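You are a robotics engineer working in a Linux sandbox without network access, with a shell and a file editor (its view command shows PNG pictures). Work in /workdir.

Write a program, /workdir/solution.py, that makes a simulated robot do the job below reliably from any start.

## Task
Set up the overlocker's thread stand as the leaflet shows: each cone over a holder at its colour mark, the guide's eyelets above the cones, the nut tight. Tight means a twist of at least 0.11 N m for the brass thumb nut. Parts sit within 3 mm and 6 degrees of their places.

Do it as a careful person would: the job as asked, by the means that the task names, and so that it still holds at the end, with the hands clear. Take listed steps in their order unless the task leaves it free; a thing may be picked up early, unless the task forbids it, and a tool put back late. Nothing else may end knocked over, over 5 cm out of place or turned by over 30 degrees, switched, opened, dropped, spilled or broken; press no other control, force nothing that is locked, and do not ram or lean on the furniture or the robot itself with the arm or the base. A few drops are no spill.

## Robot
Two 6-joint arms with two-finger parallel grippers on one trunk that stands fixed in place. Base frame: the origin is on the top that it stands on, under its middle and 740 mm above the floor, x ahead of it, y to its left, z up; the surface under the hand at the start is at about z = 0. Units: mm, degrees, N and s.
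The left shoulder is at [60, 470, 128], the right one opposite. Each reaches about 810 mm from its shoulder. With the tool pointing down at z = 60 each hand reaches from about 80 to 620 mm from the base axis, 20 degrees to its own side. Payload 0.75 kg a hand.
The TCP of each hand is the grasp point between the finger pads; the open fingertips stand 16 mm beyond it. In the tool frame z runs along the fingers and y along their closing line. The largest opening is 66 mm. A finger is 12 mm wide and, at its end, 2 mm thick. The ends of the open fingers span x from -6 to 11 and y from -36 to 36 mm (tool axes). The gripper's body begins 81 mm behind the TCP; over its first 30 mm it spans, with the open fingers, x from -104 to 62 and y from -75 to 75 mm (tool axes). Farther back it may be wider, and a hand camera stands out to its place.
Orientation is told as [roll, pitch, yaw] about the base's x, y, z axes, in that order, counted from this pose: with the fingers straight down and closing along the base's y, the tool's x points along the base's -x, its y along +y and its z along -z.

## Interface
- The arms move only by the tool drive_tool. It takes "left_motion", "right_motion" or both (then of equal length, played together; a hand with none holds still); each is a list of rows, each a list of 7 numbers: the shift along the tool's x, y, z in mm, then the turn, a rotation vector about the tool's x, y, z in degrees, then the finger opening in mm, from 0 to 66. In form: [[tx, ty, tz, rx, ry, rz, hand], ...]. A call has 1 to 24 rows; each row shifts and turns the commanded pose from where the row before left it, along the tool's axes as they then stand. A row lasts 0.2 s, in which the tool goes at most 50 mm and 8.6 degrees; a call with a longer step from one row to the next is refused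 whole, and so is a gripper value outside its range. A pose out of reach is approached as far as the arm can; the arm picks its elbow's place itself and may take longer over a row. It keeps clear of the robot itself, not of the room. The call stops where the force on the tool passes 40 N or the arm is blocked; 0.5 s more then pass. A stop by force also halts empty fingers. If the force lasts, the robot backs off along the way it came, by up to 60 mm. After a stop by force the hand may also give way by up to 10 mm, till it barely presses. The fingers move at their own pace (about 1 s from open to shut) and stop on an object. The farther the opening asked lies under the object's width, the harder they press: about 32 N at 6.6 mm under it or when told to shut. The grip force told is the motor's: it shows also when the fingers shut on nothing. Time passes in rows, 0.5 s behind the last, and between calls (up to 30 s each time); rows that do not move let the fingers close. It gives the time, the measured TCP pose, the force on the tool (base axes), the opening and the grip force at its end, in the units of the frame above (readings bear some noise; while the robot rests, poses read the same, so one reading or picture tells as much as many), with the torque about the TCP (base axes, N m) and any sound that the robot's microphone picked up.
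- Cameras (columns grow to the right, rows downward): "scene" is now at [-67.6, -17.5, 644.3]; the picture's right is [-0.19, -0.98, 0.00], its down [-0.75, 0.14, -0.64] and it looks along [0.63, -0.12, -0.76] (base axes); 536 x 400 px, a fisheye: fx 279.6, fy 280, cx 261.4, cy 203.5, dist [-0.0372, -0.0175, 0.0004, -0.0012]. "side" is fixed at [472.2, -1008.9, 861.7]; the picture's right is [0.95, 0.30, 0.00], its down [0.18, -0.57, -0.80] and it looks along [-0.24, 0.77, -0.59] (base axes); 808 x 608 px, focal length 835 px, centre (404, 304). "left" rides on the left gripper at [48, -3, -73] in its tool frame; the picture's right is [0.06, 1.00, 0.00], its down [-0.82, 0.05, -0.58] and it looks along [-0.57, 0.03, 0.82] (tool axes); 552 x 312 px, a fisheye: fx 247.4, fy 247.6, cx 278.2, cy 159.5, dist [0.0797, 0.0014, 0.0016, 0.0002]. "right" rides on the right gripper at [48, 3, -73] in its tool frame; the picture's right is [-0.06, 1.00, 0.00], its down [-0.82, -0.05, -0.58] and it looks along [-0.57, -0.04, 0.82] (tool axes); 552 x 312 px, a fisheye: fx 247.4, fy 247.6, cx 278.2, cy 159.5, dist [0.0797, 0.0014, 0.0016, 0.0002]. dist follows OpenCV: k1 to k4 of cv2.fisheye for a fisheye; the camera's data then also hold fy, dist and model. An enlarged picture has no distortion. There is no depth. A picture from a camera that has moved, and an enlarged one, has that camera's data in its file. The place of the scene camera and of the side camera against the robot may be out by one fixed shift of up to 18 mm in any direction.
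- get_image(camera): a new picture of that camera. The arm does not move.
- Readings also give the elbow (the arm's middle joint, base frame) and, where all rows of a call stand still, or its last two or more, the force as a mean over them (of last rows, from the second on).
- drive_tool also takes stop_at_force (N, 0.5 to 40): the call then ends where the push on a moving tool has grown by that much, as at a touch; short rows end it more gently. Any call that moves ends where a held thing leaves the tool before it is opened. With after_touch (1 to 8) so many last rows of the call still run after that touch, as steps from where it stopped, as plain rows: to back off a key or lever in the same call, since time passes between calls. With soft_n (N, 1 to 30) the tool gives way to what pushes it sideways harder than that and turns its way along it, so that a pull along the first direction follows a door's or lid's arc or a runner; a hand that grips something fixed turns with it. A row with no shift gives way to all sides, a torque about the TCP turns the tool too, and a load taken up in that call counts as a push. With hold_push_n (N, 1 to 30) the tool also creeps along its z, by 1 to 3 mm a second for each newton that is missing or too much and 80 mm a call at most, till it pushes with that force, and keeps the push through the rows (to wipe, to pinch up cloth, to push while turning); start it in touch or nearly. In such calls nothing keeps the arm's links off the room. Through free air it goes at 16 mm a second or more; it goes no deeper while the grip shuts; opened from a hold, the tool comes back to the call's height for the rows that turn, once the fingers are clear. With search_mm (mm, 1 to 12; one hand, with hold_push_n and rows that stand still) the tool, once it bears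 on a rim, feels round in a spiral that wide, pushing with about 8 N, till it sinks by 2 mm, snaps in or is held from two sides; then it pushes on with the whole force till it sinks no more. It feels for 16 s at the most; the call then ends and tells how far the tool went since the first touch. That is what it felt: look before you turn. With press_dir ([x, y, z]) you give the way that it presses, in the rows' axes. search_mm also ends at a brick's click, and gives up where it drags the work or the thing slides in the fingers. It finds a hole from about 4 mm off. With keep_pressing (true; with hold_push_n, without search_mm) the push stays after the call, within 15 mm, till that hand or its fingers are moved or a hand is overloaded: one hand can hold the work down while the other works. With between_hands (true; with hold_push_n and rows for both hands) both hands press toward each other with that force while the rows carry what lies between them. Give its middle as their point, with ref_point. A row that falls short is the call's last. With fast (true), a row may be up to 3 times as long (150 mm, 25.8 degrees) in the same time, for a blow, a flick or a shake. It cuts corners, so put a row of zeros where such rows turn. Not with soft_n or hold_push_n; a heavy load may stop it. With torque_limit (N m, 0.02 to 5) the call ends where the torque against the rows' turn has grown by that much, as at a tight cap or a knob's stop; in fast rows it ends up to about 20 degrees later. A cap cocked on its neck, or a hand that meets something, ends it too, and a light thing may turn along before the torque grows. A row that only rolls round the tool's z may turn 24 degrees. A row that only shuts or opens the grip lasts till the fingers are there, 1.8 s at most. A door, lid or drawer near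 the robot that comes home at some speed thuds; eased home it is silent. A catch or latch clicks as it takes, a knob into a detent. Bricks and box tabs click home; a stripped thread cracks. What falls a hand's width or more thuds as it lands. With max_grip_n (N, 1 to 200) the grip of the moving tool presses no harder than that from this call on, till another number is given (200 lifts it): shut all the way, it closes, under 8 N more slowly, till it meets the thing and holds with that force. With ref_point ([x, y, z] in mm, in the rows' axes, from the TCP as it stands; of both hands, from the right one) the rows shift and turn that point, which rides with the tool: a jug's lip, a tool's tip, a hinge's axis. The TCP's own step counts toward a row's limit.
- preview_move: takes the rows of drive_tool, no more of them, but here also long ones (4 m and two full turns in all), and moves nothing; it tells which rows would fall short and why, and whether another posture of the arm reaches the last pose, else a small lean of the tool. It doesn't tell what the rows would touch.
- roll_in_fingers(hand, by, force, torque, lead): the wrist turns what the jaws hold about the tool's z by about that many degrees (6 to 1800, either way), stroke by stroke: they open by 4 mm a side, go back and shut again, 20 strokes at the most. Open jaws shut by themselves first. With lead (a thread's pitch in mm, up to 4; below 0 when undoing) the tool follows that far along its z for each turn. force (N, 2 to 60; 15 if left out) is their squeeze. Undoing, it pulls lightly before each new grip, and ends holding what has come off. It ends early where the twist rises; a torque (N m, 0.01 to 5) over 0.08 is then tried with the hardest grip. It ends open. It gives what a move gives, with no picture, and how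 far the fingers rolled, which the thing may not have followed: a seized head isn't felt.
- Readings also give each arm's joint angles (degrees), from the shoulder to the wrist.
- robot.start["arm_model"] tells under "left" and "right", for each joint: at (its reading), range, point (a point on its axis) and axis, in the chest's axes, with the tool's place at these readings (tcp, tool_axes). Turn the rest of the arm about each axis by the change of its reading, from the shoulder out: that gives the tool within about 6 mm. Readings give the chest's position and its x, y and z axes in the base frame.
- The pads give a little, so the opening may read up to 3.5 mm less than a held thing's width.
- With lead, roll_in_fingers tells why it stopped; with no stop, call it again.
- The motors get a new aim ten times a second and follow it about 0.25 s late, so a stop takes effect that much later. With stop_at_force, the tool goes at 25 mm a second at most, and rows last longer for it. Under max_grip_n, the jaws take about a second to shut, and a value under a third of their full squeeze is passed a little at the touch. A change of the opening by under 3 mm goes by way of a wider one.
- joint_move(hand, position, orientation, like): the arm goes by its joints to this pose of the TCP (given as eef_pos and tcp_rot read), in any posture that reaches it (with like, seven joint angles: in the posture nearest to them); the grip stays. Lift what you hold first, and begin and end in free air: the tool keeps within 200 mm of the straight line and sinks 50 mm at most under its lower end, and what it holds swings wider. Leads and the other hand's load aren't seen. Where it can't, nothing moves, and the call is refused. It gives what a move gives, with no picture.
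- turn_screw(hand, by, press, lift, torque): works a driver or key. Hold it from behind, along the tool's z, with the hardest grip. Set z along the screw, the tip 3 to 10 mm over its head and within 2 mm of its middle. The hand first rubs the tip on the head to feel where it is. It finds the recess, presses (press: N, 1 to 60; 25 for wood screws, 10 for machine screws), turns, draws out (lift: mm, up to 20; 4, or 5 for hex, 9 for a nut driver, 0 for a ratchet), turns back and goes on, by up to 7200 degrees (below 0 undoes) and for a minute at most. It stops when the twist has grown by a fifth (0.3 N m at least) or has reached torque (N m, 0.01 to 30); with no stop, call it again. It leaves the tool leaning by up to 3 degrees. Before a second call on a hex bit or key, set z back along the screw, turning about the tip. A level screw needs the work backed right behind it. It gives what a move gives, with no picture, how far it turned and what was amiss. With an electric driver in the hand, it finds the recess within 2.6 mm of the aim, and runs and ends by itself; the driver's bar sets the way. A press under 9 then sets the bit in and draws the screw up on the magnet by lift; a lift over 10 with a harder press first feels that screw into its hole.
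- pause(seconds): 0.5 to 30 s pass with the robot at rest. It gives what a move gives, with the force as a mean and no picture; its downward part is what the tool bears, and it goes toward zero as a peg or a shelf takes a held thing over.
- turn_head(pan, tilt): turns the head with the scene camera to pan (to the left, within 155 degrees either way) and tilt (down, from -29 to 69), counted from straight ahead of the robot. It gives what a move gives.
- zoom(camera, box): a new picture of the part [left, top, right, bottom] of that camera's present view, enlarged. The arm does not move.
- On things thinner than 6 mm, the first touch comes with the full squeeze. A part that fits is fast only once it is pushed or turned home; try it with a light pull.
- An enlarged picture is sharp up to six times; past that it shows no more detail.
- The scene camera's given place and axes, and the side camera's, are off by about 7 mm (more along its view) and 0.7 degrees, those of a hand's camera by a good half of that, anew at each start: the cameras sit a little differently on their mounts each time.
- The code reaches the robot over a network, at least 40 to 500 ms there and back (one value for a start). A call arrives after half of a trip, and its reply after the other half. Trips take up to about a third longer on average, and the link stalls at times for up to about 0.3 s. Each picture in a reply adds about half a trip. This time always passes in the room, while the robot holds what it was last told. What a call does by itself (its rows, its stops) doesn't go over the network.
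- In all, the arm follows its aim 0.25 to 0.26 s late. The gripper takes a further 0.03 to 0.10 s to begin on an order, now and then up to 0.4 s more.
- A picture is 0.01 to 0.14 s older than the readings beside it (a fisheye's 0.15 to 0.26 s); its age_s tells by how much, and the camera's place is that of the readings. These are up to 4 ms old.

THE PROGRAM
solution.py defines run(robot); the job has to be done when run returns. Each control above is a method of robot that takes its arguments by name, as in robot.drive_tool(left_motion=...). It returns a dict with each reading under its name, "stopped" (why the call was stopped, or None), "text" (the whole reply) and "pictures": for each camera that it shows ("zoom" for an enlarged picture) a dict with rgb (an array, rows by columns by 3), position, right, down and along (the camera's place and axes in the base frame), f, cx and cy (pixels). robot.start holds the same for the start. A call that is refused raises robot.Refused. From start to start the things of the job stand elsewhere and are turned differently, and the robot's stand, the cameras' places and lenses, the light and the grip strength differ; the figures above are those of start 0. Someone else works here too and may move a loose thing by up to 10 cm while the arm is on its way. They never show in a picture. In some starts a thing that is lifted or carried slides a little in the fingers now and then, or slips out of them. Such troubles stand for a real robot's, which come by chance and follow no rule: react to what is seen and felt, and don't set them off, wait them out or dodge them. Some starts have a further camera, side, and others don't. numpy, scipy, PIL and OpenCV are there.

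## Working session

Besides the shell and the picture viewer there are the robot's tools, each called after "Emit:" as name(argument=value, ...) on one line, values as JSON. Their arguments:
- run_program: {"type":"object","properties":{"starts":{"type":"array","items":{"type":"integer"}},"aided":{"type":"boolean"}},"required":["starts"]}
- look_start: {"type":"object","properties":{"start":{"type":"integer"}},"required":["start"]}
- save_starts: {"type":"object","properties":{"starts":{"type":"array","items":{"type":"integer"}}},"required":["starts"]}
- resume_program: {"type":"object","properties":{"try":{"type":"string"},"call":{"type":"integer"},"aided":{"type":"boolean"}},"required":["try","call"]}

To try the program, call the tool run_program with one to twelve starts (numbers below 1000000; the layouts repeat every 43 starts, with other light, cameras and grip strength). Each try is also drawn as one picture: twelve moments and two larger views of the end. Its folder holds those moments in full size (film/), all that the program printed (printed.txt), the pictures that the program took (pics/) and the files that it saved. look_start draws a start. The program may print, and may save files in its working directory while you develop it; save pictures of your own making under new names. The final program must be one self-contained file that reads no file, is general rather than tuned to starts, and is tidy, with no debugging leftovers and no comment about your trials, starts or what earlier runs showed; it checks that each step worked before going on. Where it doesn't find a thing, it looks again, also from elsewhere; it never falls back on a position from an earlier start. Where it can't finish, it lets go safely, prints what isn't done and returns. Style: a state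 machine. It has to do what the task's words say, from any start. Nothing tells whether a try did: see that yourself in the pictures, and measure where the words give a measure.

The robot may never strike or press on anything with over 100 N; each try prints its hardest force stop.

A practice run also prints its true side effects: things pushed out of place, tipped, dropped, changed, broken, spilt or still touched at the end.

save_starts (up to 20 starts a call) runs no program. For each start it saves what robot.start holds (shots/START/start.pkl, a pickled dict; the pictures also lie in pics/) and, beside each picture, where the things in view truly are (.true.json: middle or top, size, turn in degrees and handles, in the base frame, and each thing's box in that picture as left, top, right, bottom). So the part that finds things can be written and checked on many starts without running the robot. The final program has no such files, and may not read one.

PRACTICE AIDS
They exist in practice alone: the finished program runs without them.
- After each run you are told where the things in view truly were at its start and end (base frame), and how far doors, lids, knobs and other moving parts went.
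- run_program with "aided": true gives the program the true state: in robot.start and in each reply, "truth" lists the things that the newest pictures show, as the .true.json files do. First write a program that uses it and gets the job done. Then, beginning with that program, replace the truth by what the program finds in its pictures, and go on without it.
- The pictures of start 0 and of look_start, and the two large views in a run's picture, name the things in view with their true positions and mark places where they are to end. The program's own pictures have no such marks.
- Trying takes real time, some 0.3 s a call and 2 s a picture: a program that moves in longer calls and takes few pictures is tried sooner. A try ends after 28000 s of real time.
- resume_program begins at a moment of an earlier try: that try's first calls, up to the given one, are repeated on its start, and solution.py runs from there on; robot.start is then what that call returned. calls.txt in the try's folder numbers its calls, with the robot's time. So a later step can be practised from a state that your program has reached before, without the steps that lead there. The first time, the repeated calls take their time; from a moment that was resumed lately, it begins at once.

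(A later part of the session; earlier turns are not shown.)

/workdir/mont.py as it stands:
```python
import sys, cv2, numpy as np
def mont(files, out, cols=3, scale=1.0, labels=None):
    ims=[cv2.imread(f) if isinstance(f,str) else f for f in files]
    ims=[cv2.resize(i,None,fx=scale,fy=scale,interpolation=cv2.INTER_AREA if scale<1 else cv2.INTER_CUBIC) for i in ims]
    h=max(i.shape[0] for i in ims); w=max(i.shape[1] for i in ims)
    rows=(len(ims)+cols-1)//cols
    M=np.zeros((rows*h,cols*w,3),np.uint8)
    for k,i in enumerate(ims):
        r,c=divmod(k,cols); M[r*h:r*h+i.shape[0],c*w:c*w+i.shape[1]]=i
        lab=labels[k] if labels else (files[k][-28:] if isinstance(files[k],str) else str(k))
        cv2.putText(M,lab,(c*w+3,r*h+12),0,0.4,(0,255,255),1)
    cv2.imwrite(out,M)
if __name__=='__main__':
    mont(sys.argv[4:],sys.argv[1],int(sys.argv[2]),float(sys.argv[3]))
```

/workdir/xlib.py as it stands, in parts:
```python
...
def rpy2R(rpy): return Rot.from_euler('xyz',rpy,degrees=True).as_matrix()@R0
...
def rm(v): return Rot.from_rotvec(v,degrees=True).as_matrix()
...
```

Emit:
run_program(starts=[3], aided=true)

```text
start 3: the program ran to its end; ended at 122 s after 125 calls; force stops 0; side effects: none; picture: runs/005_start3/film.png
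truly, at the start (base frame, mm): white cone holder middle [121.0, 232.0, 20.0], turned -30.0 degrees; white cone holder middle [157.0, 352.0, 20.0], turned 176.0 degrees; white cone holder middle [201.0, 169.0, 20.0], turned -170.0 degrees; white cone holder middle [206.0, 281.0, 20.0], turned -157.0 degrees; yellow thread cone middle [259.0, -465.0, 55.0], turned 140.0 degrees; teal thread cone middle [12.0, -240.0, 55.0], turned 50.0 degrees; black thread cone middle [100.0, -329.0, 55.0], turned -101.0 degrees; red thread cone middle [230.0, -327.0, 55.0], turned -64.0 degrees; silver lower mast middle [290.0, 285.0, 59.0], turned -90.0 degrees; black upper mast middle [290.0, 215.0, 53.0], turned -90.0 degrees; grey thread guide middle [285.0, -96.0, 7.0], turned -87.0 degrees; brass thumb nut middle [264.0, 118.0, 6.0], turned 81.0 degrees; leaflet middle [486.0, -110.0, 133.0], turned -93.0 degrees
truly, at the end (base frame, mm): white cone holder middle [121.0, 232.0, 20.0], turned -30.0 degrees; white cone holder middle [157.0, 352.0, 20.0], turned 176.0 degrees; white cone holder middle [201.0, 169.0, 20.0], turned -170.0 degrees; white cone holder middle [206.0, 281.0, 20.0], turned -157.0 degrees; yellow thread cone middle [259.0, -465.0, 55.0], turned 140.0 degrees; teal thread cone middle [12.0, -240.0, 55.0], turned 50.0 degrees; black thread cone middle [100.0, -329.0, 55.0], turned -101.0 degrees; red thread cone middle [230.0, -327.0, 55.0], turned -64.0 degrees; silver lower mast middle [290.0, 285.0, 59.0], turned -90.0 degrees; black upper mast middle [290.0, 215.0, 53.0], turned -90.0 degrees; grey thread guide middle [285.0, -96.0, 7.0], turned -87.0 degrees; brass thumb nut middle [264.0, 118.0, 6.0], turned 81.0 degrees; leaflet middle [486.0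, -110.0, 133.0], turned -93.0 degrees
2.9 -13.5  -6.7] q [79.3  3.2  0.  90.7 -8.7 78.  31.9] None
 t 76.9 cmd [ 130.2 -106.2  255.5] err [ 1.6  5.1 -9.8] rot [-1.7 -0.4  0. ] F [ 1.1 12.5  1.9] q [ 88.2  -2.9   0.   92.2 -17.6  82.9  57.8] None
 t 78.8 cmd [167.5 -65.9 166. ] err [ 0.7 -0.3  1.1] rot [-0.3 -0.7  0.1] F [-0.8  2.7  6. ] q [79.1  5.5  0.  95.9 -9.2 68.7 36.3] None
 t 81.5 cmd [189.6 -48.9 195.7] err [ 0.1 -1.8 -3.1] rot [-0.8 -0.8 -0. ] F [ -6.5 -17.3  -6.4] q [72.  19.3  0.  70.7  1.7 94.8 -8.7] None
 t 85.2 cmd [ 164.6 -131.5  221.8] err [ 1.6  4.2 -9.3] rot [-1.6 -0.2  0. ] F [ 3.9 17.2  3.2] q [76.5  1.9  0.  91.  -6.6 90.3 85.6] None
 t 88.7 cmd [ 150.7 -198.6  245.1] err [ 0.2  2.2 -4.7] rot [-1.4 -0.8 -0.1] F [ 1.9 11.3  6.4] q [ 80.7 -26.4   0.  116.3 -13.8  71.3  23.4] None
 t 91.0 cmd [ 158.8 -103.   257.4] err [-2.4 -2.4 -2.3] rot [-0.8 -0.8  0.3] F [ -3.8 -13.   -6.7] q [77.9 -0.9  0.  86.4 -5.  88.  49.1] None
 t 93.1 cmd [170.3 -48.9 246.9] err [-2.9 -0.9 -3. ] rot [-0.8 -0.6  0.5] F [ -5.  -16.4  -9.5] q [77.2 14.3  0.  68.2 -3.3 96.3 55.3] None
 t 95.1 cmd [ 136.7 -131.3  170.1] err [ 0.3 -0.7 -9. ] rot [-2.  -0.5 -0.2] F [ 1.7 13.4  2.5] q [ 89.1  -9.    0.  116.6 -24.1  61.8  73.2] None
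 t 98.0 cmd [172.3 -82.2 251.8] err [-0.8 -2.1 -4.5] rot [-0.8 -0.7 -0.1] F [ -5.2 -13.4  -8.1] q [73.4 -1.5  0.  89.4  1.  77.7  1.7] None
 t 99.7 cmd [ 185.8 -145.   223.7] err [ 1.5  3.2 -9.3] rot [-1.5 -0.3  0.1] F [ 4.6 15.   3.5] q [67.9 -1.8  0.  94.8  1.7 86.3 -8.5] None
 t 103.2 cmd [163.5 -38.9 211.8] err [ 1.2 -1.7 -4.2] rot [-0.8 -0.7  0.2] F [ -2.2 -17.2  -7.2] q [79.5 14.7  0.  74.8 -7.2 88.4 72.6] None
 t 105.0 cmd [163.3 -86.6 159.8] err [  1.3   0.  -14.7] rot [-2.  -0.4 -0. ] F [ 3.  15.8  1.9] q [ 79.3   4.9   0.  100.6  -9.7  68.3  72.3] None
 t 107.8 cmd [189.6 -52.7 257.6] err [-1.3  0.6 -2.5] rot [-1.  -0.7 -0. ] F [ -6.8 -19.3  -9.8] q [ 72.1  20.6   0.   56.7   2.  107.5  25.5] None
 t 110.0 cmd [180.6 -68.1 171.5] err [  0.8   0.9 -13. ] rot [-2.2 -0.2  0. ] F [ 5.7 12.7  0. ] q [73.6 13.5  0.  85.6 -0.8 81.9 51.7] None
 t 112.6 cmd [ 146.6 -188.5  205. ] err [ 0.3  0.9 -5.6] rot [-1.6 -0.5 -0.1] F [ 4.1 11.   4.8] q [ 79.7 -25.1   0.  123.1 -11.5  61.8  32.4] None
 t 115.2 cmd [ 161.8 -141.3  229.8] err [-0.3 -1.1 -2.4] rot [-0.8 -0.9  0.5] F [ -2.9 -12.6  -7.3] q [77.8 -2.   0.  93.  -8.6 91.1 69.8] None
 t 117.6 cmd [ 130.  -124.7  250.4] err [-0.2  2.4 -9.3] rot [-2.1 -0.6 -0.4] F [ 1.7 14.7  6.2] q [ 88.2  -9.1   0.  100.1 -17.6  78.   60.2] None
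```

```bash
cd /workdir; head -c 700 runs/005_start3/printed.txt; echo; python3 - <<'E'
import pickle,cv2
from mont import mont
L=pickle.load(open('runs/005_start3/log.pkl','rb'))
B=lambda p:p['rgb'][...,::-1].copy()
mont([B(l['z']) for l in L[:9] if l['n'][5:] in('holders','masts','plateL','sock','guide','cone')],'v/a.png',3,0.66)
print(L[0]['z']['rgb'].shape,L[9]['z']['rgb'].shape,{k:v for k,v in L[9]['z'].items() if k!='rgb'})
mont([B(l['im']) for l in L[9:15]]+[B(l['z']) for l in L[9:15:2]],'v/b.png',3,1)
E
```

```text
[{'name': 'white cone holder', 'centre': [121.0, 232.0, 20.0], 'size': [46.0, 46.0, 40.0], 'yaw': -30.0, 'tilt': 0, 'foot_top_z': [0.0, 40.0]}, {'name': 'white cone holder', 'centre': [157.0, 352.0, 20.0], 'size': [46.0, 46.0, 40.0], 'yaw': 176.0, 'tilt': 0, 'foot_top_z': [0.0, 40.0]}, {'name': 'white cone holder', 'centre': [201.0, 169.0, 20.0], 'size': [46.0, 46.0, 40.0], 'yaw': -170.0, 'tilt': 0, 'foot_top_z': [0.0, 40.0]}, {'name': 'white cone holder', 'centre': [206.0, 281.0, 20.0], 'size': [46.0, 46.0, 40.0], 'yaw': -157.0, 'tilt': 0, 'foot_top_z': [0.0, 40.0]}, {'name': 'yellow thread cone', 'centre': [259.0, -465.0, 55.0], 'size': [58.0, 55.0, 110.0], 'yaw': 140.0, 'tilt': 0, 'foot_t
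(608, 808, 3) (552, 552, 3) {'position': array([148.2, -47.5, 221.8]), 'right': array([0.7533, 0.655 , 0.0603]), 'down': array([ 0.4837, -0.6137,  0.624 ]), 'along': array([ 0.4457, -0.4409, -0.7791]), 'f': 439.7, 'cx': 276.4, 'cy': 351.6, 'age_s': 0.196}
```

View /workdir/v/a.png

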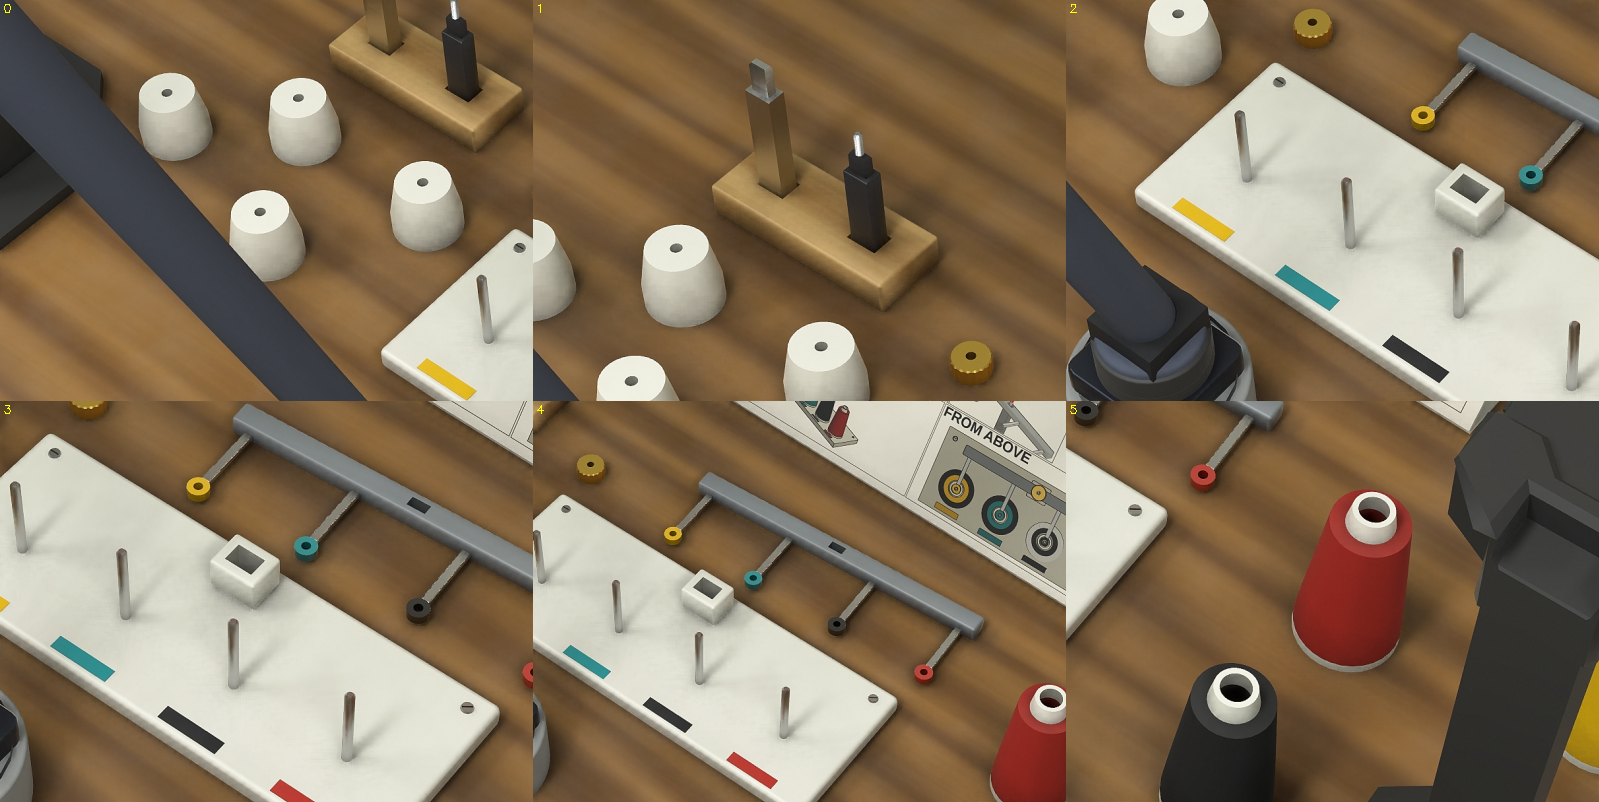

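View /workdir/v/b.png

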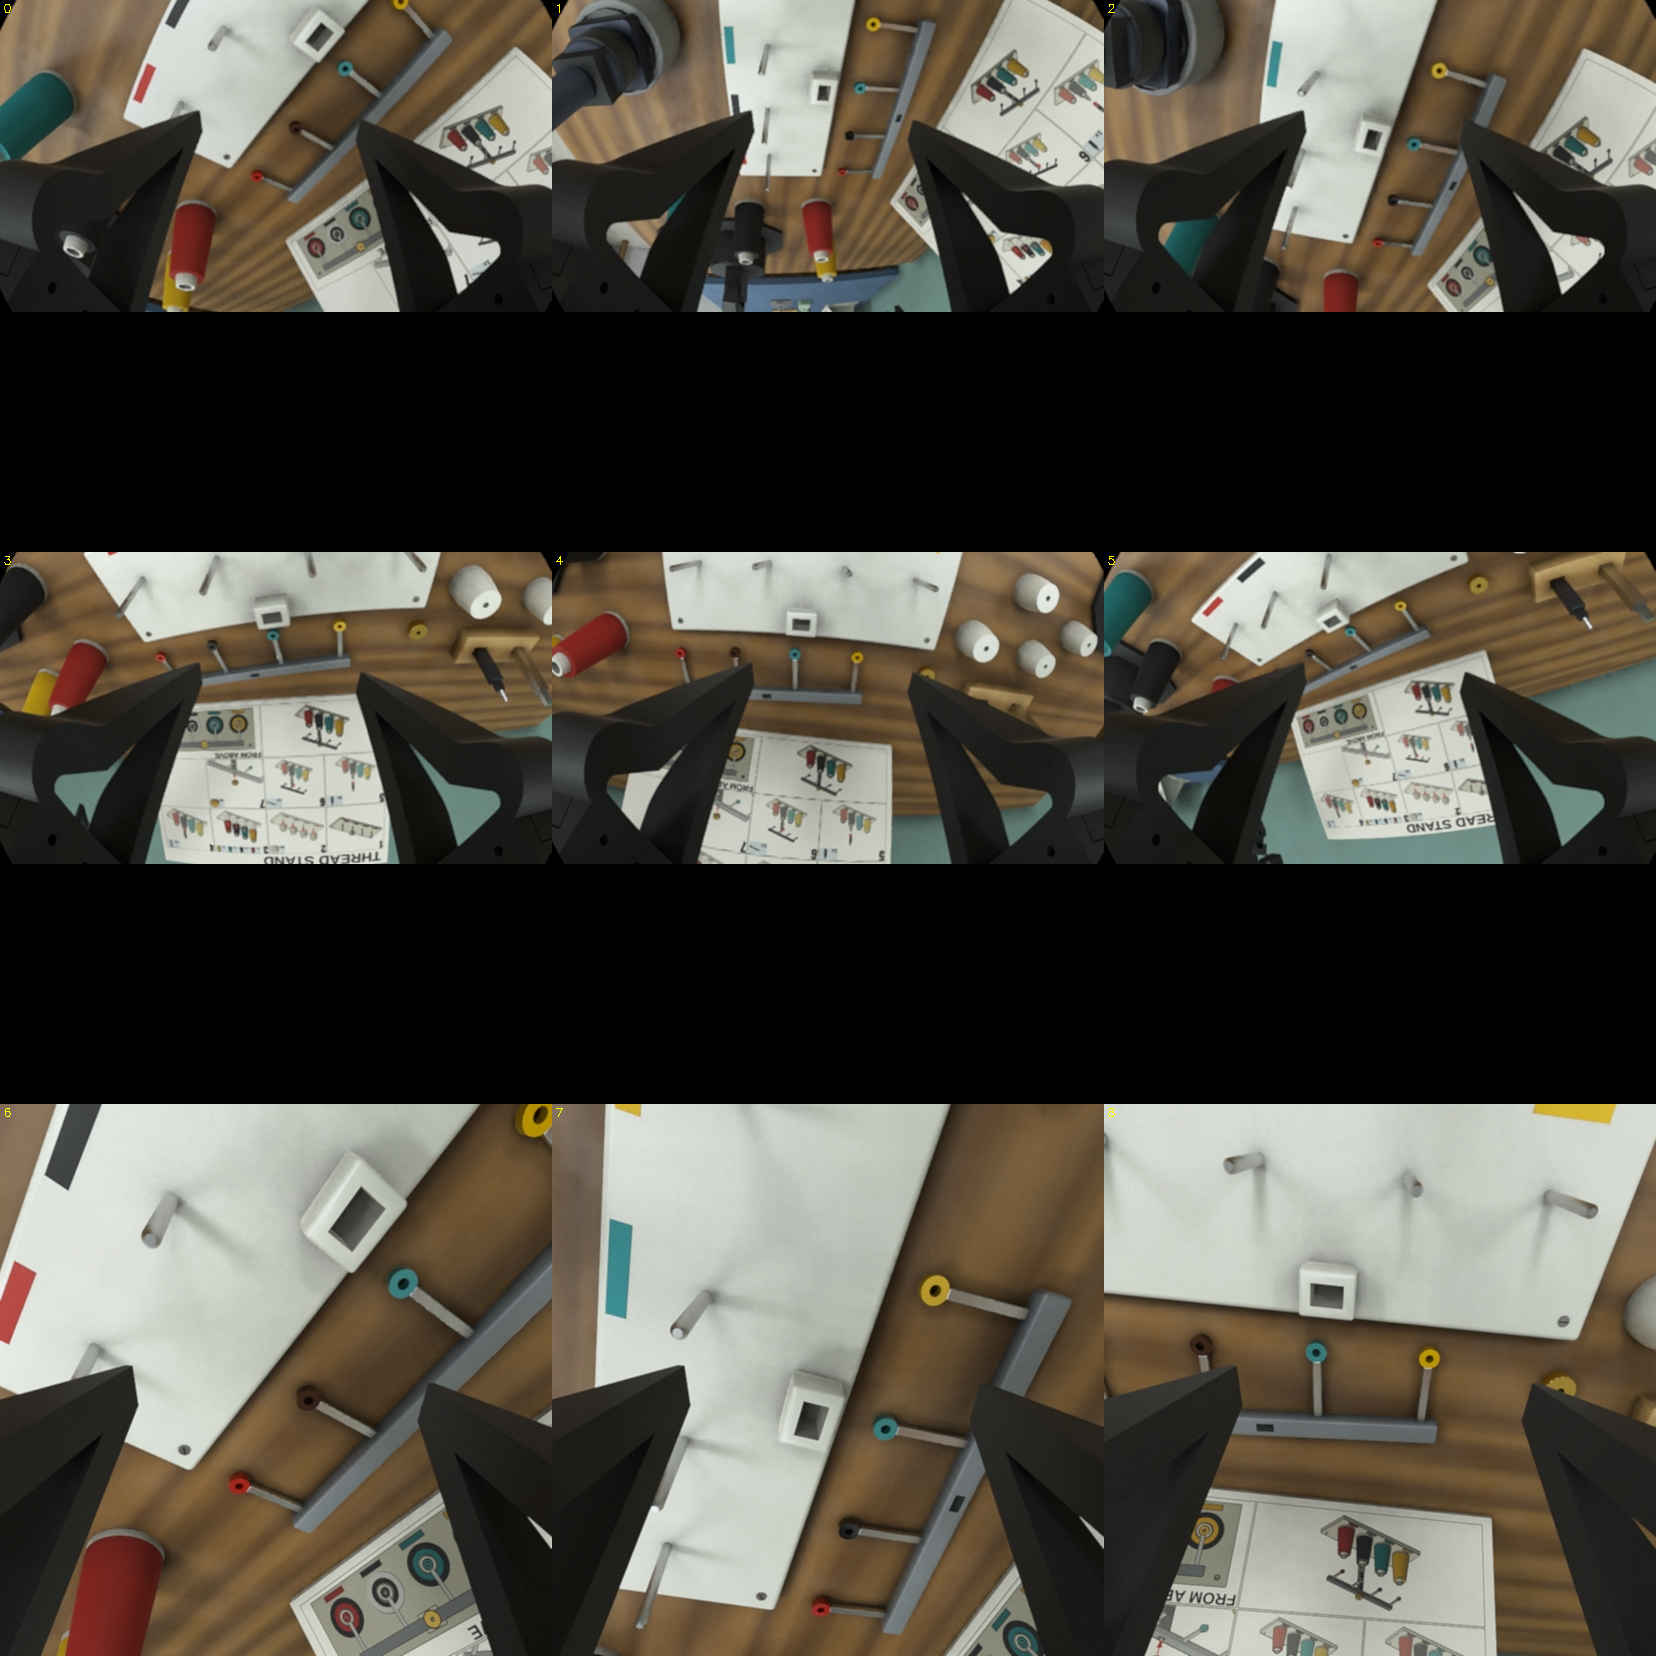

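```bash
cd /workdir; cat > rough.py <<'E'
import json,pickle,numpy as np
from scipy.optimize import least_squares
from xlib import *
L=pickle.load(open('runs/005_start3/log.pkl','rb'))
side={l['n'][5:]:l['z'] for l in L[:9]}
sc={k:json.load(open(f'runs/003_start3/pics/{k:03d}_zoom.json')) for k in range(8,14)}
def ray(p,u,x):
    Rc=np.array([p['right'],p['down'],p['along']]).T
    d=rm(x[3:6])@Rc@np.array([(u[0]-p['cx'])/p['f'],(u[1]-p['cy'])/p['f'],1]); return np.array(p['position'])+x[:3],d/np.linalg.norm(d)
def S(n,u,v):
    k=['holders','masts','plateL','sock','guide','cone'].index(n); r,c=divmod(k,3)
    return (side[n],((u-533*c)/.66,(v-401*r)/.66),0)
def C(k,u,v):
    r,c=divmod(k-8,3); return (sc[k],(u-536*c,v-536*r),1)
pts={
'h1':([S('holders',167,93),C(12,643,785)],[157,352,40]),
'h2':([S('holders',298,98),C(12,793,692)],[206,281,40]),
'h3':([S('holders',260,212),C(12,852,837)],[121,232,40]),
'h4':([S('holders',422,182),C(12,988,688)],[201,169,40]),
'nut':([S('masts',971,356),C(9,1012,296)],[264,118,12]),
'red':([S('cone',1372,507),C(13,1238,750)],[230,-327,110]),
'blk':([S('cone',1235,685),C(13,1344,990)],[100,-329,110]),
'scrL':([S('plateL',1279,82),C(10,1043.5+0,388)],None),
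'scrR':([S('sock',467,708),C(10,1542,357)],None),
'sock':([S('sock',244,560),C(10,1267,370)],None),
'p1t':([S('plateL',1240,114),C(8,92,302)],None),
'p1b':([S('plateL',1246,178),C(8,101,331)],None),
'p2t':([S('plateL',1346,181),C(11,136,860)],None),
'p2b':([S('plateL',1350,244),C(11,137,932)],None),
'p3t':([S('plateL',1458,251),C(11,404,843)],None),
'p3b':([S('plateL',1458,314),C(11,388,915)],None),
'p4t':([S('sock',349,696),C(10,1531,438)],None),
'p4b':([S('sock',347,757),C(10,1508,483)],None),
'cFL':([S('plateL',1274,63),C(8,43,237)],None),
'cFR':([S('sock',500,711),C(8,455,211)],None),
'cNL':([S('plateL',1136,191),C(8,34,399)],None),
'm1':([S('plateL',1203,219),C(8,101,385)],None),
'm2':([S('plateL',1307,287),C(8,211.5,377)],None),
'm3':([S('plateL',1415,359),C(8,320.5,369)],None),
'e1':([S('sock',198,486),C(10,1131,326)],None),
'e2':([S('sock',306,545),C(10,1271,312)],None),
'e3':([S('sock',418,607),C(10,1409,297)],None),
'e4':([S('guide',923,672),C(10,1544,283)],None),
'gh':([S('sock',418,505),C(10,1323,209)],None),
'stud':([S('masts',857,135),C(9,767,165)],None),
'ten':([S('masts',759,64),C(9,599,159)],None),
}
names=list(pts)
def res(x):
    r=[]
    for i,n in enumerate(names):
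        X=x[12+3*i:15+3*i]
        for p,u,c in pts[n][0]:
            o,d=ray(p,u,x[6*c:6*c+6]); r+=list(np.cross(X-o,d)*2)
        if pts[n][1] is not None: r+=list((X-pts[n][1])*2)
    return np.r_[r,x[:12]*np.tile([.05]*3+[.5]*3,2)]
x=least_squares(res,np.r_[np.zeros(12),np.tile([200,0,20.],len(names))],loss='soft_l1').x
print(x[:12].round(2))
for i,n in enumerate(names): print(n,x[12+3*i:15+3*i].round(1),end='; ')
E
python3 rough.py
```

```text
[ 1.830e+00  2.720e+00 -1.434e+01  4.000e-02  7.000e-01  3.000e-02
  1.290e+00  1.160e+00 -7.340e+00  1.000e-02 -3.100e-01 -4.000e-01]
h1 [157.1 352.1  40.1]; h2 [206.1 281.3  40.2]; h3 [120.8 231.9  39.9]; h4 [201.1 168.8  40. ]; nut [263.8 118.   11.8]; red [ 230.  -326.9  110.1]; blk [ 100.1 -329.   109.9]; scrL [172.5  59.3  83. ]; scrR [ 212.6 -200.2   14. ]; sock [204.9 -50.   36.8]; p1t [145.7  67.2  73.1]; p1b [145.4  67.7  15. ]; p2t [145.3 -11.1  73.8]; p2b [145.  -10.8  15.6]; p3t [145.7 -88.9  72.7]; p3b [144.8 -89.3  15.4]; p4t [ 145.4 -167.    72.8]; p4b [ 145.6 -167.3   14.5]; cFL [224.8 115.1  11.2]; cFR [ 223.4 -215.3   12.6]; cNL [102.  115.    9.7]; m1 [106.9  67.   16. ]; m2 [107.  -11.2  15.9]; m3 [107.  -89.1  15. ]; e1 [249.9  20.3   7.7]; e2 [253.2 -57.8   7.9]; e3 [ 256.7 -135.9    8. ]; e4 [ 260.3 -213.7    7.2]; gh [314.9 -94.1  12.9]; stud [288.1 213.3 103.6]; ten [284.5 279.5 120.9]; 
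```

```bash
mkdir -p /workdir/src; cd /workdir; cat > src/a_base.py <<'E'
"""Sets up an overlocker's thread stand: holders, cones, two masts, the guide and the nut.

The head camera maps the table. The hand cameras then measure, by fitting edge models of the
parts to their pictures, where a part lies, how it sits in the fingers and where its seat is.
Poses are 4x4 matrices; units are mm, degrees and N.
"""
import itertools
import math

import cv2
import numpy as np
from scipy.optimize import least_squares
from scipy.spatial.transform import Rotation

# ---------------------------------------------------------------------------------- geometry

X_AXIS, Y_AXIS, UP = np.eye(3)
TOOL_DOWN = np.diag([-1.0, 1.0, -1.0])


def vec(*values):
    return np.array(values, float)


def norm(v):
    return float(np.linalg.norm(v))


def unit(v):
    return v / np.maximum(np.linalg.norm(v, axis=-1, keepdims=True), 1e-9)


def wrap(angle, period=360.0):
    return (angle + period / 2) % period - period / 2


def rot(rotvec):
    return Rotation.from_rotvec(rotvec, degrees=True).as_matrix()


def rotvec(matrix):
    return Rotation.from_matrix(matrix[:3, :3]).as_rotvec(degrees=True)


def pose(position=(0, 0, 0), rotation=np.eye(3)):
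    out = np.eye(4)
    out[:3, :3], out[:3, 3] = rotation, position
    return out


def upright(x, y, z=0.0, yaw=0.0):
    return pose((x, y, z), rot(UP * yaw))


def inv(p):
    return pose(-p[:3, :3].T @ p[:3, 3], p[:3, :3].T)


def apply(p, points):
    return np.asarray(points, float) @ p[:3, :3].T + p[:3, 3]


def twist(x):
    """The pose of a shift x[:3] and a rotation vector x[3:]."""
    return pose(x[:3], rot(x[3:]))


def untwist(p):
    return np.r_[p[:3, 3], rotvec(p)]


def shifted(p, by):
    return pose(p[:3, 3] + by, p[:3, :3])


def turned(p, by, about):
    """The pose p turned by a rotation vector about a point, both in the outer frame."""
    r = rot(by)
    return pose(about + r @ (p[:3, 3] - about), r @ p[:3, :3])


def heading(v):
    return math.degrees(math.atan2(v[1], v[0]))


def yaw_of(p):
    return heading(p[:3, 0])


def tilt_of(p):
    return math.degrees(math.acos(np.clip(p[2, 2], -1, 1)))


def level(angle):
    """The horizontal unit vector of a heading."""
    return vec(math.cos(math.radians(angle)), math.sin(math.radians(angle)), 0)


def tool_rotation(yaw, lean=0.0):
    """Fingers down, the camera looking toward the heading yaw, the tips swung that way by lean."""
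    return rot(UP * yaw) @ rot(-Y_AXIS * lean) @ TOOL_DOWN


E
cat > src/b_vision.py <<'E'
# ------------------------------------------------------------------------------------ vision

BRIGHT, EITHER, DARK = 1, 0, -1     # how the inner side of an edge looks against the outer


class View:
    """A picture with its lens. Its frame has x to the right, y down and z along the view."""

    def __init__(self, picture):
        self.rgb = np.asarray(picture["rgb"], np.float32)
        self.size = vec(self.rgb.shape[1], self.rgb.shape[0])
        self.f = vec(picture["f"], picture.get("fy", picture["f"]))
        self.dist = picture["dist"] if picture.get("model") == "fisheye" else None
        self.centre = vec(picture["cx"], picture["cy"]) - 0.5
        axes = np.array([picture["right"], picture["down"], picture["along"]], float).T
        self.pose = pose(picture["position"], Rotation.from_matrix(axes).as_matrix())
        self.tones = cv2.GaussianBlur(np.log(self.rgb + 24.0), (0, 0), 0.7)

    def _bend(self, angle):
        return angle * (1 + sum(k * angle ** (2 * i + 2) for i, k in enumerate(self.dist)))

    def project(self, points):
        flat, depth = points[..., :2], points[..., 2:]
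        if self.dist is None:
            return self.centre + self.f * flat / np.maximum(depth, 1e-3)
        radius = np.maximum(np.linalg.norm(flat, axis=-1, keepdims=True), 1e-9)
        angle = np.minimum(np.arctan2(radius, depth), 1.45)
        return self.centre + self.f * flat / radius * self._bend(angle)

    def rays(self, pixels):
        flat = (np.asarray(pixels, float) - self.centre) / self.f
        if self.dist is not None:
            radius = np.maximum(np.linalg.norm(flat, axis=-1, keepdims=True), 1e-9)
            table = np.linspace(0, 1.4, 1400)
            flat = flat / radius * np.tan(np.interp(radius, self._bend(table), table))
        return unit(np.concatenate([flat, np.ones_like(flat[..., :1])], -1))

    def contains(self, pixels, border=3.0):
        inside = np.all((pixels > border) & (pixels < self.size - 1 - border), axis=-1)
        if self.dist is not None:
            inside &= np.linalg.norm(pixels - self.centre, axis=-1) < 0.5 * self.size[0] - border
        return inside

    @staticmethod
    def sample(image, pixels):
        grid = pixels.reshape(-1, pixels.shape[-2], 2).astype(np.float32)
        out = cv2.remap(image, grid, None, cv2.INTER_LINEAR, borderMode=cv2.BORDER_REPLICATE)
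        return out.reshape(pixels.shape[:-1] + image.shape[2:])


class Shape:
    """The visible edges of a rigid part, and the convex solids with which it hides things."""

    def __init__(self, step=2.0):
        self.step = step
        self.straight = []      # point, tangent, normal a, normal b, rounding, tone, crease, weight
        self.lathes = []
        self.solids = []        # plane normals and offsets
        self._table = None

    def line(self, a, b, face_a, face_b, rounding=0.0, tone=EITHER, crease=True, weight=1.0):
        a, b = np.array(a, float), np.array(b, float)
        count = max(2, round(norm(b - a) / self.step - 0.26))
        for t in (np.arange(count) + 0.5) / count:
            self.straight.append(np.r_[a + t * (b - a), unit(b - a), face_a, face_b,
                                       rounding, tone, crease, weight])

    def rectangle(self, centre, size, tone, weight=1.0):
        """The outline of a mark or a hole on a face that looks up."""
        for side, along, half, span in ((X_AXIS, Y_AXIS, size[0] / 2, size[1] / 2),
                                        (Y_AXIS, X_AXIS, size[1] / 2, size[0] / 2)):
            for out in (side, -side):
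                middle, reach = np.array(centre, float) + out * half, along * (span - 0.5)
                self.line(middle - reach, middle + reach, UP, UP + 1e-3 * out, 0, tone, True, weight)

    def box(self, centre, size, rounding=0.0, tone=EITHER, crease=False, weight=1.0, foot=True):
        centre, half = np.array(centre, float), np.array(size, float) / 2
        axes = np.eye(3)
        self.solid(np.r_[axes, -axes], np.r_[centre + half, half - centre])
        for i, j, k in ((2, 0, 1), (2, 1, 0), (0, 1, 2)):
            for si, sj in itertools.product((1, -1), repeat=2):
                if weight and (foot or i != 2 or si > 0):
                    a, b = si * axes[i], sj * axes[j]
                    middle = centre + a * (half[i] - rounding) + b * (half[j] - rounding)
                    reach = axes[k] * (half[k] - max(rounding, 0.5))
                    self.line(middle - reach, middle + reach, a, b, rounding, tone, crease, weight)

    def lathe(self, profile, at=(0, 0), tone=EITHER, creases=None, weight=1.0, solid=True):
        """A convex body of revolution: (radius, height) from the foot up.

        creases gives, for a corner of the profile, the tone of the face over it against the one
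        under it."""
        profile, at = np.array(profile, float), vec(*at, 0)
        along = np.diff(profile, axis=0)
        normals = np.r_[[[0, -1]], unit(np.c_[along[:, 1], -along[:, 0]]), [[0, 1]]]
        if weight:
            self.lathes.append((profile, normals, at, tone, creases or {}, weight))
        if solid:
            ring = np.array([level(a) for a in range(0, 360, 20)])
            planes = [[-UP, UP]] + [ring * n[0] + UP * n[1] for n in normals[1:-1]]
            offsets = [[-profile[0, 1], profile[-1, 1]]]
            offsets += [np.full(len(ring), n @ p) for n, p in zip(normals[1:-1], profile)]
            planes = np.concatenate(planes)
            self.solid(planes, np.concatenate(offsets) + planes @ at)

    def circle(self, centre, radius, tone, weight=1.0):
        """The rim of a hole or a spot on a face that looks up."""
        count = max(12, round(2 * math.pi * radius / self.step - 0.26))
        for angle in np.arange(count) * 360 / count:
            out = level(angle)
            self.straight.append(np.r_[centre + radius * out, np.cross(UP, out), UP,
                                       UP + 1e-3 * out, 0, tone, True, weight])

    def solid(self, normals, offsets):
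        self.solids.append((np.array(normals, float), np.array(offsets, float)))

    def add(self, other, shift=(0, 0, 0), edges=True):
        shift = np.array(shift, float)
        self.solids += [(n, d + n @ shift) for n, d in other.solids]
        if edges:
            self.straight += [np.r_[row[:3] + shift, row[3:]] for row in other.straight]
            self.lathes += [(p, n, at + shift, *rest) for p, n, at, *rest in other.lathes]
        self._table = None
        return self

    def edges(self, eye):
        """Rows of point, tangent, outward direction, tone and weight (0 where no edge shows)."""
        rows = [self._straight_edges(eye)] if self.straight else []
        for lathe in self.lathes:
            rows += self._lathe_edges(eye, *lathe)
        return np.concatenate(rows)

    def _straight_edges(self, eye):
        if self._table is None:
            self._table = np.array(self.straight)
        point, tangent, a, b, rest = np.split(self._table, [3, 6, 9, 12], axis=1)
        rounding, tone, crease, weight = rest.T
        sight = unit(eye - point)
        sees_a, sees_b = np.sum(sight * a, 1) > 0, np.sum(sight * b, 1) > 0
        outline = sees_a != sees_b
        across = unit(np.cross(tangent, sight))
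        across *= np.sign(np.sum(across * (a + b), 1))[:, None]
        out = np.where(outline[:, None], across, unit(b - a))
        point = point + rounding[:, None] * np.where(outline[:, None], across, unit(a + b))
        facing = np.minimum(np.sum(sight * a, 1), np.sum(sight * b, 1)) > 0.15
        tone = np.where(outline | (np.sum(a * b, 1) > 0.9), tone, EITHER)
        return np.c_[point, tangent, out, tone, weight * (outline | (facing & (crease > 0)))]

    def _lathe_edges(self, eye, profile, normals, at, tone, creases, weight):
        eye, rows = eye - at, []
        for i, (radius, height) in enumerate(profile):
            angles = np.linspace(0, 2 * np.pi, max(12, round(6.3 * radius / self.step)), False)
            ring = np.c_[np.cos(angles), np.sin(angles), 0 * angles]
            point = radius * ring + height * UP
            under, over = (ring * n[0] + UP * n[1] for n in normals[i:i + 2])
            sight = unit(eye - point)
            low, high = np.sum(sight * under, 1), np.sum(sight * over, 1)
            outline = (low > 0) != (high > 0)
            crease = (low > 0.05) & (high > 0.05) & (i in creases)
            rows.append(np.c_[point + at, np.cross(UP, ring),
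                              np.where(outline[:, None], under + over, under - over),
                              np.where(outline, tone, creases.get(i, EITHER)),
                              weight * (outline | crease)])
        for low, high, (out, up) in zip(profile, profile[1:], normals[1:]):
            cosine = (out * low[0] - up * (eye[2] - low[1])) / (out * norm(eye[:2]) + 1e-9)
            count = max(1, round(norm(high - low) / self.step - 0.26))
            line = low + np.outer((np.arange(count) + 0.5) / count, high - low)
            for side in (1, -1):
                ring = level(heading(eye) + side * math.degrees(math.acos(np.clip(cosine, -1, 1))))
                rest = np.r_[out * UP - up * ring, out * ring + up * UP, tone,
                             weight * (abs(cosine) < 0.99)]
                rows.append(np.c_[np.outer(line[:, 0], ring) + np.outer(line[:, 1], UP) + at,
                                  np.tile(rest, (count, 1))])
        return rows

    def hides(self, eye, points, margin):
        """Which points lie behind this shape, grown by margin, for an eye (all in its frame)."""
        hidden = np.zeros(len(points), bool)
        for normals, offsets in self.solids:
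            start = normals @ eye - offsets - margin
            rate = (points - eye) @ normals.T
            cross = -start / np.where(np.abs(rate) < 1e-9, 1e-9, rate)
            enter = np.where(rate < 0, cross, 0).max(1)
            leave = np.where(rate >= 0, cross, 1).min(1)
            hidden |= enter < np.minimum(leave, 1)
        return hidden


class Fit:
    """A fitted pose, with the share of the expected edges that the pictures show there."""

    def __init__(self, where, support, count, spread, information):
        self.pose, self.support, self.count = where, support, count
        self.spread, self.information = spread, information


def visible_edges(shape, where, covers, margin):
    """The edges of a shape at a pose in the camera's frame, less those hidden by the covers."""
    eye = inv(where)[:3, 3]
    rows = shape.edges(eye)
    index = np.flatnonzero(rows[:, 10] > 0)
    rows = rows[index]
    lifted = rows[:, :3] + 0.4 * unit(rows[:, 6:9]) + 1.5 * unit(eye - rows[:, :3])
    shown = ~shape.hides(eye, lifted, -0.1)
    points = apply(where, rows[:, :3])
    for cover, at in covers:
        back = inv(at)
        shown &= ~cover.hides(back[:3, 3], apply(back, points), margin)
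    shown &= points[:, 2] > 15
    return rows[shown], index[shown]


def image_edges(view, rows, where):
    """Pixel, outward normal and tangent in a view of each edge sample."""
    pixel = view.project(apply(where, rows[:, :3]))
    tangent = unit(view.project(apply(where, rows[:, :3] + 0.1 * rows[:, 3:6])) - pixel)
    normal = np.c_[-tangent[:, 1], tangent[:, 0]]
    out = view.project(apply(where, rows[:, :3] + 0.1 * unit(rows[:, 6:9]))) - pixel
    return pixel, normal * np.where(np.sum(normal * out, 1) < 0, -1, 1)[:, None], tangent


def edge_strength(step, tone):
    """How well a colour step from inside to outside agrees with the tone of an edge."""
    agrees = (tone == EITHER) | (step[..., 2] * tone < 0)
    return np.linalg.norm(step, axis=-1) * agrees


def match_edges(view, rows, where, reach):
    """For each sample the pixel of the nearest fitting edge within reach, and its strength."""
    pixel, normal, tangent = image_edges(view, rows, where)
    offsets = np.arange(-reach - 1.5, reach + 1.6, 0.5)
    grid = pixel[:, None] + offsets[:, None] * normal[:, None]
    profile = sum(view.sample(view.tones, grid + k * tangent[:, None]) for k in (-1.2, 0, 1.2)) / 3
    strength = edge_strength((profile[:, 4:] - profile[:, :-4]) / 2, rows[:, 9:10])
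    offsets = offsets[2:-2]
    left, mid, right = strength[:, :-2], strength[:, 1:-1], strength[:, 2:]
    merit = np.sqrt(mid) * ((mid >= left) & (mid > right)) / (1 + (offsets[1:-1] / reach) ** 2)
    best, each = merit.argmax(1), np.arange(len(rows))
    left, mid, right = left[each, best], mid[each, best], right[each, best]
    fine = 0.25 * (left - right) / np.minimum(left - 2 * mid + right, -1e-9)
    found = pixel + (offsets[best + 1] + np.clip(fine, -0.5, 0.5))[:, None] * normal
    return found, mid * (merit[each, best] > 0), view.contains(pixel)


def fit(shape, views, guess, sigma, covers=(), reaches=(8, 4, 2.5, 2), start=None):
    """Refines a shape's pose in the camera's frame on views taken from one place.

    sigma is how far the shape may be off the guess, along and about its own axes."""
    prior = np.diag(1 / np.array(sigma, float) ** 2)
    where = guess if start is None else start
    for reach in reaches:
        rows, _ = visible_edges(shape, where, covers, 1.0 + reach / 4)
        parts, expected = [], 0.0
        for view in views if len(rows) else ():
            found, strength, inside = match_edges(view, rows, where, reach)
            good = inside & (strength > 0.012)
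            trust = np.clip(strength[good] / 0.06, 0, 1) * rows[good, 10]
            parts.append(np.c_[rows[good, :6], view.rays(found[good]), trust,
                               np.full(good.sum(), view.f[0])])
            expected += rows[inside, 10].sum()
        if sum(map(len, parts)) < 8:
            return Fit(where, 0.0, 0, 9.9, prior)
        point, tangent, ray, trust, focal = np.split(np.concatenate(parts), [3, 6, 9, 10], axis=1)
        trust, focal = trust[:, 0], focal[:, 0]
        for width in np.geomspace(reach, max(0.5, reach / 5), 5):
            plane = unit(np.cross(ray @ where[:3, :3], tangent))
            sight = point - inv(where)[:3, 3]
            scale = focal / np.linalg.norm(sight, axis=1)
            miss = np.sum(plane * sight, 1) * scale
            slope = np.c_[plane, np.radians(np.cross(point, plane))] * scale[:, None]
            weight = trust / (1 + (miss / width) ** 2) ** 2 / max(1.0, reach / 3) ** 2
            information = slope.T @ (slope * weight[:, None]) + prior
            pull = slope.T @ (weight * miss) + prior @ untwist(inv(guess) @ where)
            where = where @ twist(-np.linalg.solve(information, pull))
    close = np.abs(miss) < np.clip(focal / 500, 0.9, 1.5)
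    support = np.sum(np.minimum(2 * trust, 1)[close]) / expected
    spread = math.sqrt(np.mean(miss[close] ** 2)) if close.any() else 9.9
    return Fit(where, float(support), int(close.sum()), spread, information)


def search(shape, views, candidates, covers=(), blur=1.5, keep=3, apart=3.0):
    """The best few of many nearby poses in the camera's frame, by the edges under their outline."""
    candidates = np.asarray(candidates)
    middle = candidates[len(candidates) // 2]
    rows, _ = visible_edges(shape, middle, covers, 2.0)
    if len(rows) < 8:
        return []
    rows = rows[::1 + len(rows) // 220]
    points = np.einsum("cij,nj->cni", candidates[:, :3, :3], rows[:, :3]) + candidates[:, None, :3, 3]
    score = np.zeros(len(candidates))
    for view in views:
        _, normal, _ = image_edges(view, rows, middle)
        soft = cv2.GaussianBlur(view.tones, (0, 0), blur)
        pixels, reach = view.project(points), 1.2 * blur * normal
        step = view.sample(soft, pixels + reach) - view.sample(soft, pixels - reach)
        strength = edge_strength(step, rows[:, 9])
        score += (strength / (strength + 0.25) * view.contains(pixels)) @ rows[:, 10]
    best = []
    for i in np.argsort(-score)[:400]:
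        if all(np.abs(points[i] - points[j]).max() > apart for j in best):
            best.append(i)
            if len(best) == keep:
                break
    return list(candidates[best])


def grid(*spans):
    """All combinations of offsets, for (half range, step) pairs."""
    return np.array(list(itertools.product(
        *(np.arange(-round(half / step), round(half / step) + 1) * step for half, step in spans))))


E
cat > dev.py <<'E'
import glob,pickle,json,sys
for _f in sorted(glob.glob('/workdir/src/*.py')):
    exec(compile(open(_f).read(),_f,'exec'))
from mont import mont
np.set_printoptions(precision=2,suppress=True,linewidth=170)
def draw(view,items,covers=(),scale=1):
    im=cv2.resize(view.rgb[...,::-1].astype(np.uint8),None,fx=scale,fy=scale,interpolation=cv2.INTER_CUBIC)
    for k,(sh,w) in enumerate(items):
        rows,_=visible_edges(sh,w,covers,1.5)
        if not len(rows): continue
        px=view.project(apply(w,rows[:,:3]))
        for p in px[view.contains(px,0)]:
            p=(p+.5)*scale-.5
            cv2.circle(im,(int(p[0]*16),int(p[1]*16)),10,[(0,255,0),(255,0,255),(255,255,0)][k%3],-1,cv2.LINE_AA,4)
    return im
def loadpic(path):
    p=json.load(open(path+'.json')); p['rgb']=cv2.imread(path+'.png')[...,::-1]; return p
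E
cat > t1.py <<'E'
from dev import *
from xlib import rpy2R
L=pickle.load(open('runs/005_start3/log.pkl','rb'))
st=pickle.load(open('shots/3/start.pkl','rb'))
for h in ('left','right'):
    m=st['arm_model'][h]; M=[]
    for l in L:
        if l['n']!=h: continue
        T=pose(l['d'][h+'_eef_pos'],rpy2R(l['d'][h+'_tcp_rot'])); q=l['d'][h+'_joint angles']
        F=np.eye(4)
        for i in range(7): F=F@turned(np.eye(4),np.array(m['axis'][i])*(q[i]-m['at'][i]),np.array(m['point'][i]))
        F=pose([0,0,128])@F@pose(m['tcp'],Rotation.from_matrix(np.array(m['tool_axes']).T).as_matrix())
        M.append(np.r_[untwist(inv(T)@F),untwist(inv(T)@View(l['im']).pose)])
    M=np.array(M); print(M.mean(0)); print(M.std(0))
E
python3 t1.py
```

```text
[  0.04  -0.03   0.17  -0.     0.     0.01  46.68  -3.17 -72.89 -28.12 -26.52  83.61]
[0.24 0.19 0.31 0.04 0.05 0.05 0.27 0.53 0.23 0.05 0.05 0.04]
[  0.07   0.02  -0.09  -0.02   0.01   0.01  48.2    2.59 -73.35 -26.83 -28.57  90.2 ]
[0.24 0.22 0.2  0.05 0.05 0.04 0.21 0.28 0.16 0.04 0.04 0.04]
```

```bash
cd /workdir; cat > bundle.py <<'E'
from dev import *
def bundle(make,P,free,groups,sig=None,iters=4,reach=2.0,verbose=True):
    """groups: list of dict(views, pose, covers); refines shared shape params and each pose."""
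    P=dict(P)
    for it in range(iters):
        sh=make(P); H=np.zeros((len(free),)*2); g=np.zeros(len(free)); pert=[make({**P,k:P[k]+.01}) for k in free]; tot=[]
        for G in groups:
            f=fit(sh,G['views'],G.get('guess',G['pose']),G.get('sigma',[30]*3+[10]*3),G.get('covers',()),(3,reach),start=G['pose']); G['pose']=w=f.pose; G['fit']=f
            rows,idx=visible_edges(sh,w,G.get('covers',()),1.5); eye=inv(w)[:3,3]
            if len(rows)<8: continue
            D=[]
            for s in pert:
                e=s.edges(eye); D.append((e[idx,:3]-rows[:,:3])/.01 if len(e)==len(sh.edges(eye)) else 0*rows[:,:3])
            D=np.array(D); D[np.abs(D)>8]=0
            Js=[];rs=[]
            for v in G['views']:
                found,s,ins=match_edges(v,rows,w,reach); good=ins&(s>.012)
                ray=v.rays(found); pl=unit(np.cross(ray@w[:3,:3],rows[:,3:6])); sight=rows[:,:3]-eye; sc=v.f[0]/np.linalg.norm(sight,axis=1)
                miss=np.sum(pl*sight,1)*sc; wt=np.sqrt(good*np.clip(s/.06,0,1)*rows[:,10]/(1+(miss/.7)**2)**2)
                J=np.c_[np.einsum('kni,ni->nk',D,pl),pl,np.radians(np.cross(rows[:,:3],pl))]*sc[:,None]
                Js.append(J*wt[:,None]); rs.append(miss*wt)
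            J=np.concatenate(Js); r=np.concatenate(rs); n=len(free)
            A=J.T@J; b=J.T@r; pr=np.diag(1/np.array(G.get('sigma',[30]*3+[10]*3),float)**2); A[n:,n:]+=pr
            b[n:]+=pr@untwist(inv(G.get('guess',w))@w)
            K=A[:n,n:]@np.linalg.inv(A[n:,n:]); H+=A[:n,:n]-K@A[n:,:n]; g+=b[:n]-K@b[n:]; tot.append((f.support,f.spread))
        H+=np.eye(len(free))*.3
        d=-np.linalg.solve(H,g)
        for k,x in zip(free,d): P[k]+=x
    sd=np.sqrt(np.diag(np.linalg.inv(H)))
    if verbose: print('support,spread',np.mean(tot,0),len(tot)); print('  '.join(f'{k}={P[k]:.2f}({s:.2f})' for k,s in zip(free,sd)))
    return P
def mk_plate(P):
    s=Shape(2.5)
    s.box((P['cx'],0,P['T']/2),(P['Lx'],P['Ly'],P['T']),P['r'],BRIGHT)
    for y in np.array([1.5,.5,-.5,-1.5])*P['pitch']:
        s.rectangle((P['mx'],y,P['mz']),(P['mw'],P['ml']),DARK)
        s.lathe([(P['pr'],P['T']),(P['pr'],P['ph']-P['pc']),(P['pt'],P['ph'])],(P['px'],y),DARK,weight=.5)
    for y in (1,-1): s.circle(vec(P['sx'],y*P['sy'],P['sz']),P['sr'],DARK)
    s.box((0,0,(P['kh']+P['T'])/2),(P['kx'],P['ky'],P['kh']-P['T']),P['kr'],EITHER,weight=.3,foot=False)
    s.rectangle((0,0,P['kh']),(P['hx'],P['hy']),DARK)
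    return s
PP=dict(cx=-42,T=15,Lx=124,Ly=330,r=2,pitch=78,mx=-98,mz=15.3,mw=9,ml=40,pr=3,ph=73,pc=2,pt=2,px=-60,sx=8,sy=152,sz=15.5,sr=4,kh=37,kx=26,ky=32,kr=2,hx=13,hy=19)
E
cat > t2.py <<'E'
from bundle import *
L=pickle.load(open('runs/005_start3/log.pkl','rb'))
W=upright(205,-50)
sh=mk_plate(PP)
side=[View(l['z']) for l in L[2:6]]
scene=[View(loadpic(f'runs/003_start3/pics/{k:03d}_zoom')) for k in (8,10,11)]
G=[]
for vs,c in ((side,[1.83,2.72,-14.34,.04,.7,.03]),(scene,[1.29,1.16,-7.34,.01,-.31,-.4])):
    C=pose(vs[0].pose[:3,3]+c[:3],rot(c[3:])@vs[0].pose[:3,:3]); w=inv(C)@W
    f=fit(sh,vs,w,[2,2,2,.2,.2,.2]); print(f.support,f.spread,untwist(C@f.pose))
    G.append(dict(views=vs,pose=f.pose,guess=w,sigma=[2,2,.1,.03,.03,.5]))
free=[k for k in PP if k not in('pc',)]
P=bundle(mk_plate,PP,free,G,iters=8,reach=4)
for g,c in zip(G,([1.83,2.72,-14.34,.04,.7,.03],[1.29,1.16,-7.34,.01,-.31,-.4])):
    vs=g['views']; print(untwist(pose(vs[0].pose[:3,3]+c[:3],rot(c[3:])@vs[0].pose[:3,:3])@g['pose']))
pickle.dump(P,open('P1.pkl','wb'))
sh=mk_plate(P)
mont([draw(side[0],[(sh,G[0]['pose'])]),draw(scene[1],[(sh,G[1]['pose'])])],'v/a.png',2)
E
python3 t2.py
```

```text
1.0593973303695638 0.5229483575027019 [205.35 -49.9   -1.24   0.1    0.38   0.02]
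1.0981571835714827 0.41898695140898445 [205.17 -50.09  -1.34   0.05   0.32  -0.01]
support,spread [1.12 0.38] 2
cx=-42.25(0.11)  T=15.92(0.32)  Lx=122.80(0.28)  Ly=328.59(0.27)  r=1.35(0.41)  pitch=78.06(0.04)  mx=-97.99(0.11)  mz=16.42(0.25)  mw=9.18(0.04)  ml=40.16(0.10)  pr=2.93(0.02)  ph=75.36(0.42)  pt=2.14(0.24)  px=-59.91(0.10)  sx=7.73(0.24)  sy=150.81(0.18)  sz=15.33(0.38)  sr=3.87(0.08)  kh=38.38(0.26)  kx=26.33(0.57)  ky=32.08(0.34)  kr=2.33(0.67)  hx=12.83(0.10)  hy=18.85(0.13)
[204.6  -50.84   0.02   0.02   0.01  -0.04]
[204.72 -49.92  -0.04   0.01  -0.01  -0.02]
```

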